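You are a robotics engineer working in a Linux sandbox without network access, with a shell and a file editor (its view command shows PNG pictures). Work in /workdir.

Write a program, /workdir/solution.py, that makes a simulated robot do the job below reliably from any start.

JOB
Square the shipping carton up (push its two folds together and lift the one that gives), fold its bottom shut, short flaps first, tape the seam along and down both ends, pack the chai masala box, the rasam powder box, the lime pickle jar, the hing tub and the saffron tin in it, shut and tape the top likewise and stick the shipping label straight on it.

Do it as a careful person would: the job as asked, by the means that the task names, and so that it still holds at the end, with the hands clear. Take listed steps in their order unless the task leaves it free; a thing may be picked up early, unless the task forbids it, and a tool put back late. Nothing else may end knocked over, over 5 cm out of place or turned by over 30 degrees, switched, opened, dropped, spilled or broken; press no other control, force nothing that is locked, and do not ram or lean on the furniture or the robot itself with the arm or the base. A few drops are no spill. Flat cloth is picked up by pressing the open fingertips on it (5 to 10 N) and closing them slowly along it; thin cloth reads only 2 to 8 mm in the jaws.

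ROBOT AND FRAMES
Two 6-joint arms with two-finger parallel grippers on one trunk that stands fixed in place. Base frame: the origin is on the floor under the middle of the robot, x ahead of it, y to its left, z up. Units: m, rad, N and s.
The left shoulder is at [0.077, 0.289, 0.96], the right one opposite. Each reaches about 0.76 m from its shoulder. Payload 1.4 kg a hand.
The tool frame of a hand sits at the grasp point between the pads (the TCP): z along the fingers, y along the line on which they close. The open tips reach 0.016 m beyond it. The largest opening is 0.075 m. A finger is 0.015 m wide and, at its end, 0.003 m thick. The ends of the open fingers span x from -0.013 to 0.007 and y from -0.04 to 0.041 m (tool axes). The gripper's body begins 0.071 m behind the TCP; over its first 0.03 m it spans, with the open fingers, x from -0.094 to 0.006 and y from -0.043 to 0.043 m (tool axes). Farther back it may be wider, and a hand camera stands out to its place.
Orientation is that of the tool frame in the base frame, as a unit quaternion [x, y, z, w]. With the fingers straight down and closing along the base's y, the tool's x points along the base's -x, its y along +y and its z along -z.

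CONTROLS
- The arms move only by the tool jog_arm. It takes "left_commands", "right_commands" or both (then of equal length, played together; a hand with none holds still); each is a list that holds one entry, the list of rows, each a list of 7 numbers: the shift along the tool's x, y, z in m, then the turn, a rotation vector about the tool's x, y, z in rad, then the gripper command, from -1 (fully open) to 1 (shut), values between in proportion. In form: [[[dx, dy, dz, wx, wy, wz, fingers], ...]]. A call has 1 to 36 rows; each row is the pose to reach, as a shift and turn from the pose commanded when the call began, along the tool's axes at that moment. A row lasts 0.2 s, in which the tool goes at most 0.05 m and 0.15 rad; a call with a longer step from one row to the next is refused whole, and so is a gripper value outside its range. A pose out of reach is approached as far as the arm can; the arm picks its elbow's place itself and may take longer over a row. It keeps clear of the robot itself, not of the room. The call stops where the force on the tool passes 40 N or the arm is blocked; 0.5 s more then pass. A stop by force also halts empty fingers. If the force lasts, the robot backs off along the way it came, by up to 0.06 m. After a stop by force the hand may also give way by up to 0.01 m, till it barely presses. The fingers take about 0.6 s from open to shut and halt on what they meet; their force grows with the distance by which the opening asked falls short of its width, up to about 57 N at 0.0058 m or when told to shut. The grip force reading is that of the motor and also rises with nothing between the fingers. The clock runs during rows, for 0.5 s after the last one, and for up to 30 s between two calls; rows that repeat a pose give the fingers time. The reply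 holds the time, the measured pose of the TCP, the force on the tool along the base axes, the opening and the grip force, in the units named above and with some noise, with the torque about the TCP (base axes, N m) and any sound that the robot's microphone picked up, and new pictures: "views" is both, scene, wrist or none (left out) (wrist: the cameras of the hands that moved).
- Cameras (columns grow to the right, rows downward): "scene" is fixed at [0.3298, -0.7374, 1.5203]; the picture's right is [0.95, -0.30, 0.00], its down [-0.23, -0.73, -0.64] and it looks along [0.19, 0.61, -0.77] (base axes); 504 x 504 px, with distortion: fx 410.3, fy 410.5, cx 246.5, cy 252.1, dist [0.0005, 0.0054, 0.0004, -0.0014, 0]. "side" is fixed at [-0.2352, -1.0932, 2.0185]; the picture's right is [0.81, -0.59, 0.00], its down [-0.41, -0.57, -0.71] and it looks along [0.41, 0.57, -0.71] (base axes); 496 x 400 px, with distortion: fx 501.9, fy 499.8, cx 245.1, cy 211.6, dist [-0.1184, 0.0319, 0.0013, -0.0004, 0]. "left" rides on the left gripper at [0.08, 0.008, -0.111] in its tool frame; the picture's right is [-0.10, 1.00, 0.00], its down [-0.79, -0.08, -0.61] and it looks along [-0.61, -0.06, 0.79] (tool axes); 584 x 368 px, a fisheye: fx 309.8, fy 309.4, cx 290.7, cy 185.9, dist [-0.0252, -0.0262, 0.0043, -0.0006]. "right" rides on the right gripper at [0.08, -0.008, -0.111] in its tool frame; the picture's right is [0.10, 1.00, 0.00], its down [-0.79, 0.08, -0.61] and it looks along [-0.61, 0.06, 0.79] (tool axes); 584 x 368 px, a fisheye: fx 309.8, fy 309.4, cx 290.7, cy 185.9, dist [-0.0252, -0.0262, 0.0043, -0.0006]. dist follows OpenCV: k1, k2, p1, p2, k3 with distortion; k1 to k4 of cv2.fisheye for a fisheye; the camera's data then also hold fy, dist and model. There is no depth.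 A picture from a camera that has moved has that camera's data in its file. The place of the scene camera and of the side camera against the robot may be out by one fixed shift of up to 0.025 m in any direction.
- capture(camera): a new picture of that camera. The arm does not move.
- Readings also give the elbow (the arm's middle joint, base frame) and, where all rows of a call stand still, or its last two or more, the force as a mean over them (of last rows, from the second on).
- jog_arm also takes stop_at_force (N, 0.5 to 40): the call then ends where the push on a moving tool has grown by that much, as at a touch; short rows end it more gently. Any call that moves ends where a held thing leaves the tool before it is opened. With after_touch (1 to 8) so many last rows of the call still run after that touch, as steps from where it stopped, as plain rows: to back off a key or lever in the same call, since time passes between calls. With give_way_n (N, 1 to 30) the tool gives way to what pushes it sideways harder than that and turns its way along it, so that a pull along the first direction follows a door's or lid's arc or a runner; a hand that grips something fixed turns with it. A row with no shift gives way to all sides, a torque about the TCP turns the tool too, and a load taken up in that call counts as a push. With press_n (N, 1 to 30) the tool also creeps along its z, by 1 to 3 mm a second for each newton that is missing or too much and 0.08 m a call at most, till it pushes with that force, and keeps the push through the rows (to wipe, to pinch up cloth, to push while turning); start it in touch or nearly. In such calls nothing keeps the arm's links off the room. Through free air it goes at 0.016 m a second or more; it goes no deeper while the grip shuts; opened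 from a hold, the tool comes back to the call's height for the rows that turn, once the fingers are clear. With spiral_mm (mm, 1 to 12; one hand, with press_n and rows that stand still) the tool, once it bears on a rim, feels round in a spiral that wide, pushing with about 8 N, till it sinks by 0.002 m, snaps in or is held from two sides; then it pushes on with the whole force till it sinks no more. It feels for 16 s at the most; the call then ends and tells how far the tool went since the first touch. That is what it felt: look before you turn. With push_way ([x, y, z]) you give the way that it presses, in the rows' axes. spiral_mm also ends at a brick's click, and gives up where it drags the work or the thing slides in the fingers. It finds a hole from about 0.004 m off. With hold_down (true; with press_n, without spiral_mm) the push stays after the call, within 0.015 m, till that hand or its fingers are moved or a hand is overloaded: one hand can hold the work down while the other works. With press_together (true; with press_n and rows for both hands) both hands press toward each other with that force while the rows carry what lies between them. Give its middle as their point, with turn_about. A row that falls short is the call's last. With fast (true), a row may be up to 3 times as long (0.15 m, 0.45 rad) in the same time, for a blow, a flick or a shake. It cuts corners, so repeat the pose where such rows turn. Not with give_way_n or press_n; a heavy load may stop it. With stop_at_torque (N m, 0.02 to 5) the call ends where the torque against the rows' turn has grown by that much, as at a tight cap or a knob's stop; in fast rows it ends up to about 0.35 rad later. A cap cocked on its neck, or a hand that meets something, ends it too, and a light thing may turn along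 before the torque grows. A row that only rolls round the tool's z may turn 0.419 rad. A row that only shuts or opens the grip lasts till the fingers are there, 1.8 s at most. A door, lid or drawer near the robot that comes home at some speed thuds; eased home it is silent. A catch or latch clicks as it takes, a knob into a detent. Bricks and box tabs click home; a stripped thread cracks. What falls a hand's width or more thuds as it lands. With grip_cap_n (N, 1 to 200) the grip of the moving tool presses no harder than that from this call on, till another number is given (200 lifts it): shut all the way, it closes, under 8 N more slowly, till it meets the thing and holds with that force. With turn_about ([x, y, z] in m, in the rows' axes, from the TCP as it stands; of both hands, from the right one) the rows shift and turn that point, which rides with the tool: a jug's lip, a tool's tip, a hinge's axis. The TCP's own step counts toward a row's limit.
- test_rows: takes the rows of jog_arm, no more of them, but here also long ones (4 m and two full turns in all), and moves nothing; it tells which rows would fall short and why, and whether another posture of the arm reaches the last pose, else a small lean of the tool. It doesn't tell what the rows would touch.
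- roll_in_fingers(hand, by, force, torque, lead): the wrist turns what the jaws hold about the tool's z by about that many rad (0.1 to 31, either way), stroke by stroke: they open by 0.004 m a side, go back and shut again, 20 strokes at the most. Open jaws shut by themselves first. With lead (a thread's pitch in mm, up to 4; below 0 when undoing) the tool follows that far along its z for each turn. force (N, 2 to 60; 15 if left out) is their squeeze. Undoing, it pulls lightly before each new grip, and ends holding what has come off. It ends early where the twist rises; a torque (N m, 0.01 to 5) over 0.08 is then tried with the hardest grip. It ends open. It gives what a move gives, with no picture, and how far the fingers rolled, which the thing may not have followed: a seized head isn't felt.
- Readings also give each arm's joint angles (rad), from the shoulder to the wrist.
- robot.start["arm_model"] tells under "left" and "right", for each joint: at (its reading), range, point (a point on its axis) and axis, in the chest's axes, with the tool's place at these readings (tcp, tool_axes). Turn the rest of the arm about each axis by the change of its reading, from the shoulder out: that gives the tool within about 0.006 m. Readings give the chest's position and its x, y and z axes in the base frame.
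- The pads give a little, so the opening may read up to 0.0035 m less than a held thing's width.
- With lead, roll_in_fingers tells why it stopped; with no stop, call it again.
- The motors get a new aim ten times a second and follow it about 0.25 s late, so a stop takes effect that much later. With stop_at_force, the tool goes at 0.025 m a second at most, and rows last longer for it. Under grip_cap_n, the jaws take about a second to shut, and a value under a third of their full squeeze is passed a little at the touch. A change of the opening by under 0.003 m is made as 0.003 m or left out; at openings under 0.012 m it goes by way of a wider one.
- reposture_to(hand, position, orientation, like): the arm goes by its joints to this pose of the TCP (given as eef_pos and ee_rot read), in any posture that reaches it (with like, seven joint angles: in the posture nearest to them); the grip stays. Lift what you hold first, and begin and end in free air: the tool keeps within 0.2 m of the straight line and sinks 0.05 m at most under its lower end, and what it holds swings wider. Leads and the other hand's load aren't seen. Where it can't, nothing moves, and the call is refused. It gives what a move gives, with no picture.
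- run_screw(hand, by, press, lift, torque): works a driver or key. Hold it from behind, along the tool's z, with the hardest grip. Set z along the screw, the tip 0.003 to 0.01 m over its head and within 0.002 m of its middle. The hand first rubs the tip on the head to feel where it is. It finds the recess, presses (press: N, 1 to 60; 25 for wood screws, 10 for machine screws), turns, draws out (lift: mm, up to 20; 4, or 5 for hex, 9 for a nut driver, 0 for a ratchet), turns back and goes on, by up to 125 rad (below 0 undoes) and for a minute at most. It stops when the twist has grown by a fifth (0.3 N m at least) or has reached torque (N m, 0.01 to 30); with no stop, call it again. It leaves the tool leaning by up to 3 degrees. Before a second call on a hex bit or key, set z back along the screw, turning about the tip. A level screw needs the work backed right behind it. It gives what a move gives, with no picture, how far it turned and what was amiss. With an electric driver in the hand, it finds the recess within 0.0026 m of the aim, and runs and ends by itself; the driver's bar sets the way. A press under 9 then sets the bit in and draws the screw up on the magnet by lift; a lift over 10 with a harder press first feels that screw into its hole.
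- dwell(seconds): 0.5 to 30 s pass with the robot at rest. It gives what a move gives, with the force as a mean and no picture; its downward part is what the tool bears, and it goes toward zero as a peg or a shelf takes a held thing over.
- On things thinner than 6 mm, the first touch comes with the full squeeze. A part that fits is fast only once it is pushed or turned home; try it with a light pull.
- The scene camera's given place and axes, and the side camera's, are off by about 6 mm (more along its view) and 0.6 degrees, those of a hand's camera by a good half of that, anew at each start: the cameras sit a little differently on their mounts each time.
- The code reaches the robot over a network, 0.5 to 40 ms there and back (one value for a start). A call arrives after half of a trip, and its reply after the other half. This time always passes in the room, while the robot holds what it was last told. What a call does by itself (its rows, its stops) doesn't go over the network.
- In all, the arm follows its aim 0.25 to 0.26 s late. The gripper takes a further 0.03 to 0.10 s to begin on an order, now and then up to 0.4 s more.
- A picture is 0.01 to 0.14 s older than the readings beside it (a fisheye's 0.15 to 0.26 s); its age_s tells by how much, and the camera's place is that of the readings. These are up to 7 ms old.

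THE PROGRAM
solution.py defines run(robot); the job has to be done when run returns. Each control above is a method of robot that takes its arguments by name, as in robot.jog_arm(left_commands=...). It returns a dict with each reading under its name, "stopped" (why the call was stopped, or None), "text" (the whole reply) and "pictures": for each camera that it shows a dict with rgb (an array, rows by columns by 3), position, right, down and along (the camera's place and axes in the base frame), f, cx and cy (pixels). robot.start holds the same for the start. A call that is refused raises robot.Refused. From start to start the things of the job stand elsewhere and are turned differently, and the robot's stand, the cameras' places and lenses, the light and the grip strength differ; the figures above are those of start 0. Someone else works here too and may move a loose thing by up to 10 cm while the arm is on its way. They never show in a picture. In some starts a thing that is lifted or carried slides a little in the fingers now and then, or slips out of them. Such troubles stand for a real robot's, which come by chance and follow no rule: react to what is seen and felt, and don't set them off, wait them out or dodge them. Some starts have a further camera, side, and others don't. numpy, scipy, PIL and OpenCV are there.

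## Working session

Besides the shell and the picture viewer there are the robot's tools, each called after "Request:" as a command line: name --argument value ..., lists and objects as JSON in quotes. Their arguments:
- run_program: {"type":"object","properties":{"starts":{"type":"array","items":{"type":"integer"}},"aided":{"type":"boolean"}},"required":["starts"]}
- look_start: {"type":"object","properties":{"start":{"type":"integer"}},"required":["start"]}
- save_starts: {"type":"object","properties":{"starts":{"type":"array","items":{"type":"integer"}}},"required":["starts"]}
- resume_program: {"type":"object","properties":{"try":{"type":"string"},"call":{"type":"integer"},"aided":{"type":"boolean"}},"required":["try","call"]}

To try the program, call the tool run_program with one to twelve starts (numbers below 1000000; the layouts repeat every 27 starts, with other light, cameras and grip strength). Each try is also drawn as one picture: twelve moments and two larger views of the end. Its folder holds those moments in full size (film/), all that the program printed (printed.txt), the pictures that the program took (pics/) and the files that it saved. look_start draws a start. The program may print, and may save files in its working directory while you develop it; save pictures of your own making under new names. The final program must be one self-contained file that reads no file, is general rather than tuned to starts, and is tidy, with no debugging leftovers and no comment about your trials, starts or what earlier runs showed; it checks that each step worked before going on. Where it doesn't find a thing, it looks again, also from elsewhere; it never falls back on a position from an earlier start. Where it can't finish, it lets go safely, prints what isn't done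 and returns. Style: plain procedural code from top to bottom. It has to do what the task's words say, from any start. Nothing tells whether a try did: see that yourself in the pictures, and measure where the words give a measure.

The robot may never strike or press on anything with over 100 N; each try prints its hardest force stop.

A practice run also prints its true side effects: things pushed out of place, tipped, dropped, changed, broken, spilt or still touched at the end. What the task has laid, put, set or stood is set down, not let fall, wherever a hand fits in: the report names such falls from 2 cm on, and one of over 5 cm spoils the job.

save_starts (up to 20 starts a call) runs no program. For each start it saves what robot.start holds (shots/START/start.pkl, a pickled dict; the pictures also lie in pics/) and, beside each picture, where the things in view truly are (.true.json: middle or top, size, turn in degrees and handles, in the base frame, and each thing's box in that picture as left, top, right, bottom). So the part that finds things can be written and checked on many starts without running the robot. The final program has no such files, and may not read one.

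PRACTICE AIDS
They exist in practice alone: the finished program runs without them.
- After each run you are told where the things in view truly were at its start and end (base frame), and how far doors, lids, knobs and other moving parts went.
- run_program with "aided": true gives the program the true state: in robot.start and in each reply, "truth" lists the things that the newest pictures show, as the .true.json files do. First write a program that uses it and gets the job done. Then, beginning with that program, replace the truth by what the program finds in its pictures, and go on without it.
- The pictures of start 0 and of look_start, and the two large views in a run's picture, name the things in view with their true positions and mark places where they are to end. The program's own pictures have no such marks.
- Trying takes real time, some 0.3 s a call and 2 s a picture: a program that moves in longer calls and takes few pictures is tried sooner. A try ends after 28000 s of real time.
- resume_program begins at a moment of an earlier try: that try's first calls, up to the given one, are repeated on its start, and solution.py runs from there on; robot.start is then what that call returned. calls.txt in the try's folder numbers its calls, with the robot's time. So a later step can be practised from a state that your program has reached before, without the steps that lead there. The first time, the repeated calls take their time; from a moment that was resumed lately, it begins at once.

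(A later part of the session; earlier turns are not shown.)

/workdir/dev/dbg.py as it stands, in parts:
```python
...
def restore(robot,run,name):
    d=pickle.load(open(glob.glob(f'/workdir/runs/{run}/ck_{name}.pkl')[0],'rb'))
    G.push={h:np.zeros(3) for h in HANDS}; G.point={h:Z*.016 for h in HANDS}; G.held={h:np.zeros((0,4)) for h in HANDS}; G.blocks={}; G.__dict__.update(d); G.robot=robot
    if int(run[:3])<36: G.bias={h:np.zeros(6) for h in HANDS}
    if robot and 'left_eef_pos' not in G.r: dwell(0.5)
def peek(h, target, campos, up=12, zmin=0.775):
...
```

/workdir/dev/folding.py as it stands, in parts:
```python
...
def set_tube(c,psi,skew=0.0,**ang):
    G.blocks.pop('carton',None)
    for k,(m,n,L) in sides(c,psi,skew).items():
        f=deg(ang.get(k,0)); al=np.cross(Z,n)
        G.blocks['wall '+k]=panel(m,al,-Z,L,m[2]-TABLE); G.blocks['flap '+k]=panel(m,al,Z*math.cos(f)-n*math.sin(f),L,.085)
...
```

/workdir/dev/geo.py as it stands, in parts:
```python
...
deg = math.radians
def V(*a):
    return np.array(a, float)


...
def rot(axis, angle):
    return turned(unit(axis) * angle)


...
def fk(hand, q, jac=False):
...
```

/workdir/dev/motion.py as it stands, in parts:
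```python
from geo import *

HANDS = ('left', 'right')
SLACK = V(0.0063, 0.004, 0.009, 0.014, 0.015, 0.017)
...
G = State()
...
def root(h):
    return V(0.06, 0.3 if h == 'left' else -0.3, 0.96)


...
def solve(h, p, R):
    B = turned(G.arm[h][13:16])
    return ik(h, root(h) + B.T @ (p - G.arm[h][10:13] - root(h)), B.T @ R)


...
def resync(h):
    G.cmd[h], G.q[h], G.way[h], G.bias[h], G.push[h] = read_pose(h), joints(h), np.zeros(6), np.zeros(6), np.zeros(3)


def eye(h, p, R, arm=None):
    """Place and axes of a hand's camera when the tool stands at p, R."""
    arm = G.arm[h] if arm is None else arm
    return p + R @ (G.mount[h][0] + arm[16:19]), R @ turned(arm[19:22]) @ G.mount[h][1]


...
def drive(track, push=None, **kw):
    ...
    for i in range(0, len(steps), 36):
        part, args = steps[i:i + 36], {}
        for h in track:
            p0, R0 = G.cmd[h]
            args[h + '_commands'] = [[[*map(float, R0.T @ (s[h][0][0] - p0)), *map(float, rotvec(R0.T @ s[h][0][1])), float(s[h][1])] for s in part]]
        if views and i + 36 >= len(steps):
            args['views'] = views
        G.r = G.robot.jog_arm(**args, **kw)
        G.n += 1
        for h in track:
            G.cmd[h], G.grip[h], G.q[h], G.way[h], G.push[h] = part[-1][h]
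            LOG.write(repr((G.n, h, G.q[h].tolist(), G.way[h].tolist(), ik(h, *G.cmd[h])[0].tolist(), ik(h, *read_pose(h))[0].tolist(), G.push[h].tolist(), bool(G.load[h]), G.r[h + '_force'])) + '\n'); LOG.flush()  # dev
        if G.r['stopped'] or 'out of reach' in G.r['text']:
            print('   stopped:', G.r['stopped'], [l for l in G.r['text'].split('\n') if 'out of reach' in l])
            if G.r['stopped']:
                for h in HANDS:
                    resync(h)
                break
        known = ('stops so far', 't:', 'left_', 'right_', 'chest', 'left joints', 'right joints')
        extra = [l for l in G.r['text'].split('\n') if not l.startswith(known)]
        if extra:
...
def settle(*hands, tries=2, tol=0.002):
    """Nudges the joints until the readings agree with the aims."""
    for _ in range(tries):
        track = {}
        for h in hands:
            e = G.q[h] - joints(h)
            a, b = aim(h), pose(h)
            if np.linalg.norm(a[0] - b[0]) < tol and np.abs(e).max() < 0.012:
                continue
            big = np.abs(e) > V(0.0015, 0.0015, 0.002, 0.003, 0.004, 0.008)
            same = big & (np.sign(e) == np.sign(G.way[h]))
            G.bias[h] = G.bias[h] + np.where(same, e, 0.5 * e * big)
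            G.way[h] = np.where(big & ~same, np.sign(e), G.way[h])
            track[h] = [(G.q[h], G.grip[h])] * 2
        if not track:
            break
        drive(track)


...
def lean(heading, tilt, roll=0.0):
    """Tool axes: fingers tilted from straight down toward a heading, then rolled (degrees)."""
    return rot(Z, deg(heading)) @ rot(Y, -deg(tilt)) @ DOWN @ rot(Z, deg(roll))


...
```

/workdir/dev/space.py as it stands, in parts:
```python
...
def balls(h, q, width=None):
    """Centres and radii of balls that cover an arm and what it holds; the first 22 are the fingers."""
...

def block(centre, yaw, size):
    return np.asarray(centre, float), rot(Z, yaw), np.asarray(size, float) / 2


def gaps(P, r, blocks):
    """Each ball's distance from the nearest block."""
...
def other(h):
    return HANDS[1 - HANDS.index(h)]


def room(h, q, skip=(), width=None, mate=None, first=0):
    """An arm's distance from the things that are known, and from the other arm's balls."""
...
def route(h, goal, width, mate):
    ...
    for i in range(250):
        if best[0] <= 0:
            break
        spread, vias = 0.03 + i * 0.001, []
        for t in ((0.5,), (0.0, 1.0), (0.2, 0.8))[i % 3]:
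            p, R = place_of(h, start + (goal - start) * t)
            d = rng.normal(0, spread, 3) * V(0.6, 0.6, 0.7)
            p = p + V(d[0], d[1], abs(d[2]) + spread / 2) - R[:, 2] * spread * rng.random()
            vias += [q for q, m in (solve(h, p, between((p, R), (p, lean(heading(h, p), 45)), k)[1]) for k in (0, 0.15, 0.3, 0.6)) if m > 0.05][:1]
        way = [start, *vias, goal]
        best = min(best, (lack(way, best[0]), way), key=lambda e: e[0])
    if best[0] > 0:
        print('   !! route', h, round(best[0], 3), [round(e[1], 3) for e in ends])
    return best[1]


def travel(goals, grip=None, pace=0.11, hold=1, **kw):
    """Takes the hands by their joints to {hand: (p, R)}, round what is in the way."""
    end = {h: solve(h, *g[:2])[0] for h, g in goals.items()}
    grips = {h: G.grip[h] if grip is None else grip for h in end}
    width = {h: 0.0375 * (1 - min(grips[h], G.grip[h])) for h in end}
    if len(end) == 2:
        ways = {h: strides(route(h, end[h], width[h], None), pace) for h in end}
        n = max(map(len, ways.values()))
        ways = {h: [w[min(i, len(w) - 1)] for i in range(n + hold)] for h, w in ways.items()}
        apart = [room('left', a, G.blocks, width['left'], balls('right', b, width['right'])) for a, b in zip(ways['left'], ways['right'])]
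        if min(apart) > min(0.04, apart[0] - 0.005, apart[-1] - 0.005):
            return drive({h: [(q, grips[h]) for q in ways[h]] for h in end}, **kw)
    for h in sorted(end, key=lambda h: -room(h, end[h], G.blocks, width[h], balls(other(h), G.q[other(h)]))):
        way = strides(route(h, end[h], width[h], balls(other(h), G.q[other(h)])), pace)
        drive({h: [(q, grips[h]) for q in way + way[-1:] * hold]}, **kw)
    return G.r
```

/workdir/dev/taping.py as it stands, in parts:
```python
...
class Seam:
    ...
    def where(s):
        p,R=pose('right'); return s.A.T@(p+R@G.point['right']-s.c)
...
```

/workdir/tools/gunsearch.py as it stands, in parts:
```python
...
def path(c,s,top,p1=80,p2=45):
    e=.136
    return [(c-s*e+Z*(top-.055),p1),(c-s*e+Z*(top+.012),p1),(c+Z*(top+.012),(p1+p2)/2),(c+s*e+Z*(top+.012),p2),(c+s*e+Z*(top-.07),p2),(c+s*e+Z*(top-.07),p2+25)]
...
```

Request:
run_program --starts '[5]' --aided true

```text
start 5: the program ran to its end; ended at 9 s after 302 calls; force stops 0; side effects: none; picture: runs/069_start5/film.png
truly, at the start (base frame, m): shipping carton middle [0.478, -0.105, 0.742], turned -90.0 degrees; chai masala box middle [0.479, 0.19, 0.777], turned -68.0 degrees; shipping carton inside top [0.433, -0.105, 0.828], turned -90.0 degrees; rasam powder box middle [0.333, 0.112, 0.777], turned 81.0 degrees; lime pickle jar middle [0.588, 0.282, 0.775], turned -138.0 degrees; hing tub middle [0.658, 0.027, 0.771], turned -71.0 degrees; saffron tin middle [0.469, 0.352, 0.758], turned 96.0 degrees; shipping label middle [0.603, 0.14, 0.815], turned -90.0 degrees; shipping carton left bottom flap middle [0.388, -0.07, 0.749], turned to 0.0 degrees (shut 90.0, open 0.0); shipping carton front bottom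 flap middle [0.384, -0.105, 0.742], turned to 0.0 degrees (shut 90.0, open 0.0); shipping carton left wall middle [0.478, -0.07, 0.749], turned to 2.0 degrees (shut 90.0, open 0.0); shipping carton back bottom flap middle [0.384, -0.275, 0.752], turned to 0.0 degrees (shut 90.0, open 0.0); shipping carton right bottom flap middle [0.388, -0.31, 0.745], turned to -0.0 degrees (shut 90.0, open 0.0); shipping carton back wall middle [0.478, -0.275, 0.752], turned to 178.0 degrees (shut 90.0, open 0.0); label feeder middle [0.629, 0.14, 0.777], turned -90.0 degrees; shipping carton left top flap middle [0.568, -0.07, 0.749], turned to 0.0 degrees (shut 90.0, open 0.0)
truly, at the end (base frame, m): shipping carton middle [0.478, -0.105, 0.742], turned -90.0 degrees; chai masala box middle [0.479, 0.19, 0.777], turned -68.0 degrees; shipping carton inside top [0.433, -0.105, 0.828], turned -90.0 degrees; rasam powder box middle [0.333, 0.112, 0.777], turned 81.0 degrees; lime pickle jar middle [0.588, 0.282, 0.775], turned -138.0 degrees; hing tub middle [0.658, 0.027, 0.771], turned -71.0 degrees; saffron tin middle [0.469, 0.352, 0.758], turned 96.0 degrees; shipping label middle [0.603, 0.14, 0.815], turned -90.0 degrees; shipping carton left bottom flap middle [0.388, -0.07, 0.749], turned to 0.0 degrees (shut 90.0, open 0.0); shipping carton front bottom flap middle [0.384, -0.105, 0.742], turned to 0.0 degrees (shut 90.0, open 0.0); shipping carton left wall middle [0.478, -0.07, 0.749], turned to 2.0 degrees (shut 90.0, open 0.0); shipping carton back bottom flap middle [0.384, -0.275, 0.752], turned to 0.0 degrees (shut 90.0, open 0.0); label feeder middle [0.629, 0.14, 0.777], turned -90.0 degrees; shipping carton right bottom flap middle [0.388, -0.31, 0.745],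 turned to -0.0 degrees (shut 90.0, open 0.0); shipping carton back wall middle [0.478, -0.275, 0.752], turned to 178.0 degrees (shut 90.0, open 0.0); shipping carton left top flap middle [0.568, -0.07, 0.749], turned to 0.0 degrees (shut 90.0, open 0.0)
truly, parts that move: shipping carton left bottom flap turns from 90 (shut) to 0 (open) degrees: 0 at the start, 0 to 0 on the way, 0 at the end; shipping carton front bottom flap turns from 90 (shut) to 0 (open) degrees: 0 at the start, 0 to 0 on the way, 0 at the end; shipping carton left wall turns from 90 (shut) to 0 (open) degrees: 2 at the start, 2 to 2 on the way, 2 at the end; shipping carton back bottom flap turns from 90 (shut) to 0 (open) degrees: 0 at the start, 0 to 0 on the way, 0 at the end; shipping carton right bottom flap turns from 90 (shut) to 0 (open) degrees: -0 at the start, -0 to -0 on the way, -0 at the end; shipping carton back wall turns from 90 (shut) to 0 (open) degrees: 178 at the start, 178 to 178 on the way, 178 at the end; shipping carton left top flap turns from 90 (shut) to 0 (open) degrees: 0 at the start, 0 to 0 on the way, 0 at the end
left hand would fall short: row 10 (row 10: the arm would meet the other arm; short by 0.025 m and 0.209 rad; no clear posture reaches the last pose from here; it does with the tool turned by [-0.244, 0.07, -0.035] rad about the base axes)
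every row is in reach
left hand would fall short: row 5, 6, 7, 8, 9, 10, 11, 12, 13 (row 5: the arm would meet the other arm; short by 0.021 m and 0.14 rad; no clear posture reaches the last pose from here; it does with the tool turned by [-0.105, -0.227, 0.087] rad about the base axes)
right hand would fall short: row 12, 13, 14, 15, 16 (row 12: the arm would meet the other arm; short by 0.007 m and 0.035 rad; no clear posture reaches the last pose from here; it does with the tool turned by [0.332, -0.209, 0.349] rad about the base axes)
every row is in reach
right hand would fall short: row 8 (row 8: the arm would meet the robot's body; short by 0.011 m and 0.087 rad; no clear posture reaches the last pose from here; it does with the tool turned by [-0.192, -0.035, -0.175] rad about the base axes)
[0.3341 0.2144 0.9858] 0.0
t: 7.8
left_eef_pos: [0.3341, 0.2147, 0.9858]
left_ee_rot: [0.004, 1.0, 0.005, 0.003]
left_force: [-0.1, 0.1, -0.8]
left_wrist_torque: [-0.02, 0.0, 0.01]
left_width: 0.0751
left_grasp_force: 0.0
left_joint angles: [0.269, 0.215, 0.0, 1.562, 1.361, 1.581, 0.26]
left_elbow: [0.1341, 0.2801, 1.2179]
right_eef_pos: [0.2592, -0.0838, 0.9863]
right_ee_rot: [-0.009, 1.0, -0.001, 0.002]
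right_force: [-0.1, -0.2, 0.2]
right_wrist_torque: [0.0, 0.02, 0.0]
right_width: 0.0751
right_grasp_force: 0.1
right_joint angles: [0.73, 0.202, 0.0, 1.576, 1.361, 1.574, 0.712]
right_elbow: [0.1151, -0.251, 1.2188]
chest position: [0.0001, 0.0, 0.96]
chest axes: [[1.0, 0.0, 0.0], [0.0, 1.0, 0.0], [0.0, 0.0, 1.0]]
t: 8.7
left_eef_pos: [0.3838, 0.2119, 0.9848]
left_ee_rot: [-0.001, 1.0, 0.004, 0.011]
left_force: [-5.4, 0.8, -2.6]
left_wrist_torque: [0.01, 0.01, 0.05]
left_width: 0.0751
left_grasp_force: 0.0
left_joint angles: [0.239, 0.396, 0.0, 1.326, 1.4, 1.583, 0.241]
left_elbow: [0.1792, 0.271, 1.2029]
right_eef_pos: [0.2593, -0.0838, 0.9863]
right_ee_rot: [-0.009, 1.0, -0.001, 0.002]
right_force: [-0.1, 0.4, 0.9]
right_wrist_torque: [0.0, 0.02, 0.03]
right_width: 0.0751
right_grasp_force: 0.0
right_joint angles: [0.73, 0.202, 0.0, 1.576, 1.361, 1.574, 0.712]
right_elbow: [0.1151, -0.251, 1.2188]
chest position: [0.0001, 0.0, 0.96]
chest axes: [[1.0, 0.0, 0.0], [0.0, 1.0, 0.0], [0.0, 0.0, 1.0]]
```

```bash
cd /workdir && cat > tools/s1.py <<'EOF'
import sys; sys.path.insert(0,'/workdir/dev')
from taping import *
import re
restore(None,'067_start5','up')
for h in HANDS: G.arm[h]=np.zeros(22); G.held[h]=np.zeros((0,4))
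D=pickle.load(open('runs/069_start5/probe.pkl','rb'))
home={h:next(qs[0] for g,qs,t in D if g==h) for h in HANDS}
free=[];hit=[];why={}; mate=[]
for h,qs,t in D:
    m=re.search(r'\(row (\d+): ([^;]*);',t)
    k=int(m.group(1))-1 if m else len(qs)
    free+=[(h,q) for q in qs[:k]]
    if m:
        why[m.group(2)]=why.get(m.group(2),0)+1
        if 'body' in m.group(2): hit.append((h,qs[k],t))
        if 'other arm' in m.group(2): mate.append((room(h,qs[k],G.blocks,.075,balls(other(h),home[other(h)],.075)),room(h,qs[k-1],G.blocks,.075,balls(other(h),home[other(h)],.075))))
print(why,len(free),len(hit)); print('mate gaps at hit/before',np.round(sorted(mate)[-12:],3).tolist())
B=lambda h,q: [a[:-5] for a in balls(h,q,.075)]
F=[B(h,q) for h,q in free]; H=[B(h,q) for h,q,t in hit]
FP,Fr=np.array([f[0] for f in F]),F[0][1]; HP=np.array([f[0] for f in H])
def gap(P,x):
    bl=[block((0,0,x[1]-.2),0,(2*x[0],.9,.4)),block((0,0,1.2),0,(2*x[2],2*x[3],1))]
    return gaps(P.reshape(-1,3),np.tile(Fr,len(P)),bl).reshape(len(P),-1).min(1)
from scipy.optimize import minimize
best=None
for x0 in ([.13,.88,.1,.05],[.13,.9,.05,.05],[.15,.86,.12,.1]):
    f=minimize(lambda x:(np.maximum(0,gap(HP,x)+.003)**2).sum()*3+(np.minimum(0,gap(FP,x)+.004)**2).sum(),x0,method='Nelder-Mead',options=dict(maxfev=250))
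    print(f.x,f.fun,np.sort(gap(HP,f.x))[-8:],np.sort(gap(FP,f.x))[:8])
EOF
python3 tools/s1.py
```

```text
{'the arm would meet the other arm': 122, "the arm would meet the robot's body": 27} 2629 27
mate gaps at hit/before [[0.007, 0.048], [0.008, 0.047], [0.009, 0.024], [0.014, 0.018], [0.017, 0.028], [0.02, 0.001], [0.035, 0.037], [0.036, 0.011], [0.04, 0.024], [0.043, 0.041], [0.052, 0.061], [0.06, 0.055]]
[ 0.1631  0.881  -0.0331  0.0754] 0.004572788302238808 [-0.0109 -0.0059 -0.0054 -0.0049 -0.0007  0.0025  0.0034  0.0269] [-0.0201 -0.0179 -0.0174 -0.0162 -0.0148 -0.0146 -0.014  -0.0138]
[ 0.1631  0.881  -0.0099  0.0579] 0.004572784878402123 [-0.012  -0.011  -0.0059 -0.0054 -0.0007  0.0025  0.0034  0.0269] [-0.0201 -0.0179 -0.0174 -0.0162 -0.0148 -0.0146 -0.014  -0.0138]
[ 0.1631  0.881  -0.0352  0.1547] 0.004573276507156322 [-0.011  -0.0059 -0.0054 -0.0028 -0.0007  0.0025  0.0034  0.0269] [-0.0201 -0.0179 -0.0174 -0.0162 -0.0148 -0.0146 -0.014  -0.0138]
```

```bash
cd /workdir && cat >> tools/s1.py <<'EOF'
for (h,q,t),P in zip(hit,HP):
    i=np.argmin(np.maximum(P[:,0]-.13,P[:,2]-.88)-Fr); print(h,i,P[i].round(3),Fr[i],re.search(r'short by ([\d.]+)',t).group(1))
EOF
python3 tools/s1.py | tail -27; python3 - <<'EOF'
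import cv2
im=cv2.imread('/workdir/shots/5/pics/'+[f for f in __import__('os').listdir('/workdir/shots/5/pics') if 'side.png' in f][0]); cv2.imwrite('/workdir/v/a.png',cv2.resize(im[:,:260],None,fx=2,fy=2,interpolation=cv2.INTER_CUBIC))
EOF
```

```text
left 11 [0.134 0.171 0.884] 0.004 0.02
left 12 [0.11  0.199 0.888] 0.004 0.015
left 14 [ 0.138 -0.015  0.883] 0.005 0.008
left 2 [0.136 0.253 0.868] 0.005 0.021
left 35 [0.158 0.102 0.857] 0.019 0.017
left 35 [0.159 0.318 0.871] 0.019 0.017
left 14 [0.132 0.104 0.873] 0.005 0.019
left 35 [0.177 0.096 0.855] 0.019 0.006
right 7 [ 0.172 -0.18   0.92 ] 0.011 0.011
right 35 [0.16  0.052 0.855] 0.019 0.013
right 0 [0.137 0.105 1.15 ] 0.004 0.033
right 35 [ 0.134 -0.071  0.852] 0.019 0.014
right 4 [ 0.154 -0.03   0.891] 0.008 0.014
right 18 [ 0.152 -0.008  0.894] 0.011 0.016
right 10 [0.145 0.081 0.873] 0.012 0.012
right 35 [0.171 0.108 0.848] 0.019 0.014
right 7 [0.147 0.062 0.89 ] 0.011 0.03
right 0 [ 0.106 -0.131  0.861] 0.004 0.004
right 0 [ 0.117 -0.091  0.851] 0.004 0.019
right 35 [ 0.149 -0.066  0.877] 0.019 0.019
right 35 [ 0.169 -0.034  0.852] 0.019 0.014
right 35 [0.094 0.126 0.872] 0.019 0.005
right 0 [ 0.112 -0.176  0.853] 0.004 0.034
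right 10 [0.178 0.122 0.85 ] 0.012 0.013
right 9 [0.151 0.156 0.894] 0.011 0.02
right 15 [0.155 0.016 0.892] 0.008 0.003
right 2 [ 0.125 -0.08   0.86 ] 0.005 0.032
```

View /workdir/v/a.png

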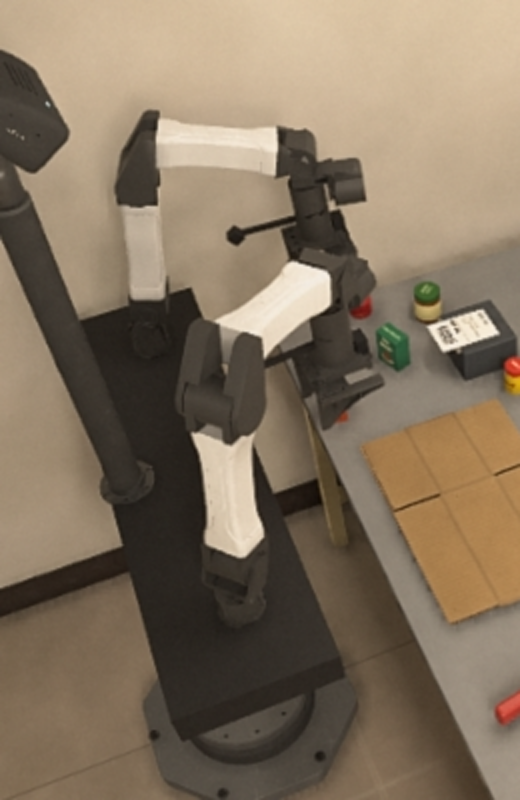

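```bash
cd /workdir && python3 - <<'EOF'
s=open('dev/motion.py').read()
s=s.replace('''        G.n += 1
        for h in track:
            G.cmd[h], G.grip[h], G.q[h], G.way[h], G.push[h] = part[-1][h]
''','''        G.n += 1
        short = re.findall(r'(left|right) hand out of reach[^:]*: row (\\d+)', G.r['text'])
        for h in track:
            G.cmd[h], G.grip[h], G.q[h], G.way[h], G.push[h] = part[min([len(part)] + [int(n) for _, n in short]) - 1][h]
''')
s=s.replace('''                for h in HANDS:
                    resync(h)
                break
''','''                for h in HANDS:
                    resync(h)
            else:
                for h, _ in short:
                    anchor(h)
            break
''')
s=s.replace('''def eye(h,''','''def anchor(h):
    """Makes the robot's commanded pose known again: it becomes the measured one."""
    G.r = G.robot.reposture_to(hand=h, position=G.r[h + '_eef_pos'], orientation=G.r[h + '_ee_rot'], like=G.r[h + '_joint angles'])
    G.n += 1
    resync(h)


def eye(h,''')
s=s.replace("from geo import *\n","from geo import *\nimport re\n",1)
s=s.replace("G.bias[h] = G.bias[h] + np.where(same, e, 0.5 * e * big)","G.bias[h] = np.clip(G.bias[h] + np.where(same, e, 0.5 * e * big), -0.05, 0.05)")
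open('dev/motion.py','w').write(s)
s=open('dev/space.py').read()
s=s.replace('''def block(centre''','''def whole(h, q, width=None):
    """The same with the upper arm and the arm's foot, as the other arm meets it."""
    P, r = balls(h, q, width)
    at = fk(h, q, True)[3]
    more = [at[1] + (at[2] - at[1]) * t for t in (0, .25, .5, .75)] + [root(h) - Z * .05]
    return np.vstack([P, more]), np.r_[r, [.055] * 5]


def block(centre''')
s=s.replace("balls('right', b, width['right'])","whole('right', b, width['right'])").replace("balls(other(h), G.q[other(h)])","whole(other(h), G.q[other(h)])")
s=s.replace("if m > 0.05][:1]","if m > 0.3][:1]")
open('dev/space.py','w').write(s)
s=open('dev/dbg.py').read()
s=s.replace("    if robot and 'left_eef_pos'","    G.blocks['stand']=block((0,0,.68),0,(.32,.9,.41)); G.blocks['mast']=block((-.02,0,1.2),0,(.1,.1,.7))\n    if robot and 'left_eef_pos'")
open('dev/dbg.py','w').write(s)
EOF
cat > tools/s1.py <<'EOF'
import sys; sys.path.insert(0,'/workdir/dev')
from packing import *
restore(None,'067_start5','up'); G.blocks={k:G.blocks[k] for k in ('table','stand','mast')}
c=V(.42,-.11,.843)
for psi in (0,20):
  psi=deg(psi); set_tube(c,psi); A=rot(Z,psi)
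  G.blocks['floor']=block((c[0],c[1],.744),psi,(.17,.24,.008))
  for zg,w in ((.063,.046),(.058,.062),(.05,.05),(.026,.056)):
    print('psi',round(psi,2),'zg',zg)
    for v,u in ((.03,-.09),(-.03,-.09),(0,-.09),(0,-.04),(.02,-.04),(-.02,-.04),(.03,.085),(-.03,.085),(0,.085),(-.04,.02),(.04,.02)):
        out=[]
        for t in range(-10,55,10):
            best=(-99,0)
            for hd in range(-150,60,5):
                R=lean(hd+math.degrees(psi),t); p=V(c[0],c[1],.748+zg)+A@V(v,u,0)
                q,m=solve('left',p,R)
                if m<.2: continue
                best=max(best,(round(room('left',q,(),w)*1000),hd))
            out.append('%3d:%3d@%4d'%(t,*best) if best[0]>3 else ' '*12)
        print('  ',(v,u),*out)
EOF
time python3 tools/s1.py
```

```text
psi 0.0 zg 0.063
   (0.03, -0.09)                                                                                50:  7@ -85
   (-0.03, -0.09)                                                                                50:  7@ -90
   (0, -0.09)                                                                                50:  9@ -90
   (0, -0.04)                                                      30: 15@ -70  40:  8@ -70  50:  4@ -70
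   (0.02, -0.04)                                                      30:  9@ -75  40: 13@ -60  50: 12@ -60
   (-0.02, -0.04)                                                      30:  9@ -75  40: 12@-115  50:  9@-115
   (0.03, 0.085)                0:  6@-125  10:  7@ -90                                                    
   (-0.03, 0.085)                0: 10@ -75  10:  7@ -80                                                    
   (0, 0.085)                0: 11@ -95  10: 11@ -90                                                    
   (-0.04, 0.02)                            10:  8@  25  20:  5@   0                                       
   (0.04, 0.02)                                                                                           
psi 0.0 zg 0.058
   (0.03, -0.09)                                                                                           
   (-0.03, -0.09)                                                                                           
   (0, -0.09)                                                                                50:  9@ -90
   (0, -0.04)                                                      30: 15@ -70  40:  8@ -70  50:  4@ -70
   (0.02, -0.04)                                                      30:  4@ -80  40:  6@ -60  50: 12@ -60
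   (-0.02, -0.04)                                                      30:  8@ -85  40:  6@-110  50:  9@-115
   (0.03, 0.085)                                                                                           
   (-0.03, 0.085)                0:  4@ -65                                                                 
   (0, 0.085)                0:  8@ -90  10:  8@ -85                                                    
   (-0.04, 0.02)                                         20:  5@   0                                       
   (0.04, 0.02)                                                                                           
psi 0.0 zg 0.05
   (0.03, -0.09)                                                                                50:  5@ -80
   (-0.03, -0.09)                                                                                50:  5@ -90
   (0, -0.09)                                                                                50:  9@ -90
   (0, -0.04)                                                      30: 15@ -70  40:  8@ -70  50:  4@ -70
   (0.02, -0.04)                                                      30:  9@ -80  40: 12@ -60  50: 12@ -60
   (-0.02, -0.04)                                                      30:  9@ -75  40: 12@-120  50:  4@-110
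   (0.03, 0.085)                                                                                           
   (-0.03, 0.085)                0:  5@ -85                                                                 
   (0, 0.085)                0:  5@ -85                                                                 
   (-0.04, 0.02)                                         20:  5@   0                                       
   (0.04, 0.02)                                                                                           
psi 0.0 zg 0.026
   (0.03, -0.09)                                                                                           
   (-0.03, -0.09)                                                                                           
   (0, -0.09)                                                                                50:  9@ -90
   (0, -0.04)                                                      30: 10@ -70  40:  8@ -70             
   (0.02, -0.04)                                                      30:  8@ -85  40:  9@ -60  50:  4@ -70
   (-0.02, -0.04)                                                      30:  9@ -80  40:  8@-110             
   (0.03, 0.085)                                                                                           
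   (-0.03, 0.085)                                                                                           
   (0, 0.085)                                                                                           
   (-0.04, 0.02)                                                                                           
   (0.04, 0.02)                                                                                           
psi 0.35 zg 0.063
   (0.03, -0.09)                                                                                50:  7@ -85
   (-0.03, -0.09)                                                                                50:  7@ -90
   (0, -0.09)                                                                                50:  9@ -90
   (0, -0.04)                                                      30: 15@ -70  40:  8@ -70  50:  4@ -70
   (0.02, -0.04)                                                      30:  9@ -75  40: 13@ -60  50: 12@ -60
   (-0.02, -0.04)                                                      30:  9@ -75  40: 13@-120  50: 12@-120
   (0.03, 0.085)                0: 10@-105  10:  7@ -90                                                    
   (-0.03, 0.085)                0: 10@ -75  10:  7@ -80                                                    
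   (0, 0.085)                0: 11@ -80  10: 11@ -90                                                    
   (-0.04, 0.02)                            10:  8@ -25  20:  5@   0                                       
   (0.04, 0.02)                                                                                           
psi 0.35 zg 0.058
   (0.03, -0.09)                                                                                           
   (-0.03, -0.09)                                                                                           
   (0, -0.09)                                                                                50:  9@ -90
   (0, -0.04)                                                      30: 15@ -70  40:  8@ -70  50:  4@ -70
   (0.02, -0.04)                                                      30:  8@ -95  40:  6@ -60  50: 12@ -60
   (-0.02, -0.04)                                                      30:  8@ -85  40:  6@-110  50: 12@-120
   (0.03, 0.085)                0:  4@-110                                                                 
   (-0.03, 0.085)                0:  4@ -65                                                                 
   (0, 0.085)                0:  8@ -85  10:  8@ -85                                                    
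   (-0.04, 0.02)                                         20:  5@   0                                       
   (0.04, 0.02)                                                                                           
psi 0.35 zg 0.05
   (0.03, -0.09)                                                                                50:  5@ -80
   (-0.03, -0.09)                                                                                50:  5@ -90
   (0, -0.09)                                                                                50:  9@ -90
   (0, -0.04)                                                      30: 15@ -70  40:  8@ -70  50:  4@ -70
   (0.02, -0.04)                                                      30:  9@ -80  40: 12@ -60  50: 12@ -60
   (-0.02, -0.04)                                                      30:  9@ -75  40: 12@-120  50: 12@-120
   (0.03, 0.085)                0:  5@ -95                                                                 
   (-0.03, 0.085)                0:  5@ -85                                                                 
   (0, 0.085)                0:  5@ -85                                                                 
   (-0.04, 0.02)                                         20:  5@   0                                       
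   (0.04, 0.02)                                                                                           
psi 0.35 zg 0.026
   (0.03, -0.09)                                                                                           
   (-0.03, -0.09)                                                                                           
   (0, -0.09)                                                                                50:  9@ -90
   (0, -0.04)                                                      30: 10@ -70  40:  8@ -70             
   (0.02, -0.04)                                                      30:  9@-100  40:  9@ -60             
   (-0.02, -0.04)                                                      30:  9@ -80  40:  9@-115  50:  9@-115
   (0.03, 0.085)                                                                                           
   (-0.03, 0.085)                                                                                           
   (0, 0.085)                                                                                           
   (-0.04, 0.02)                                                                                           
   (0.04, 0.02)                                                                                           
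real	0m7.094s
user	0m6.524s
sys	0m0.072s
```

```bash
cd /workdir; ls; wc -l dev/*.py
```

```text
cmd
dev
exp1.py
joints.log
pics
runs
shots
solution.py
start0
tools
v
   53 dev/calib.py
   41 dev/dbg.py
  236 dev/folding.py
  134 dev/geo.py
   25 dev/gunlib.py
  265 dev/motion.py
   38 dev/packing.py
  123 dev/space.py
   56 dev/taping.py
   46 dev/tipping.py
  192 dev/vision.py
 1209 total
```

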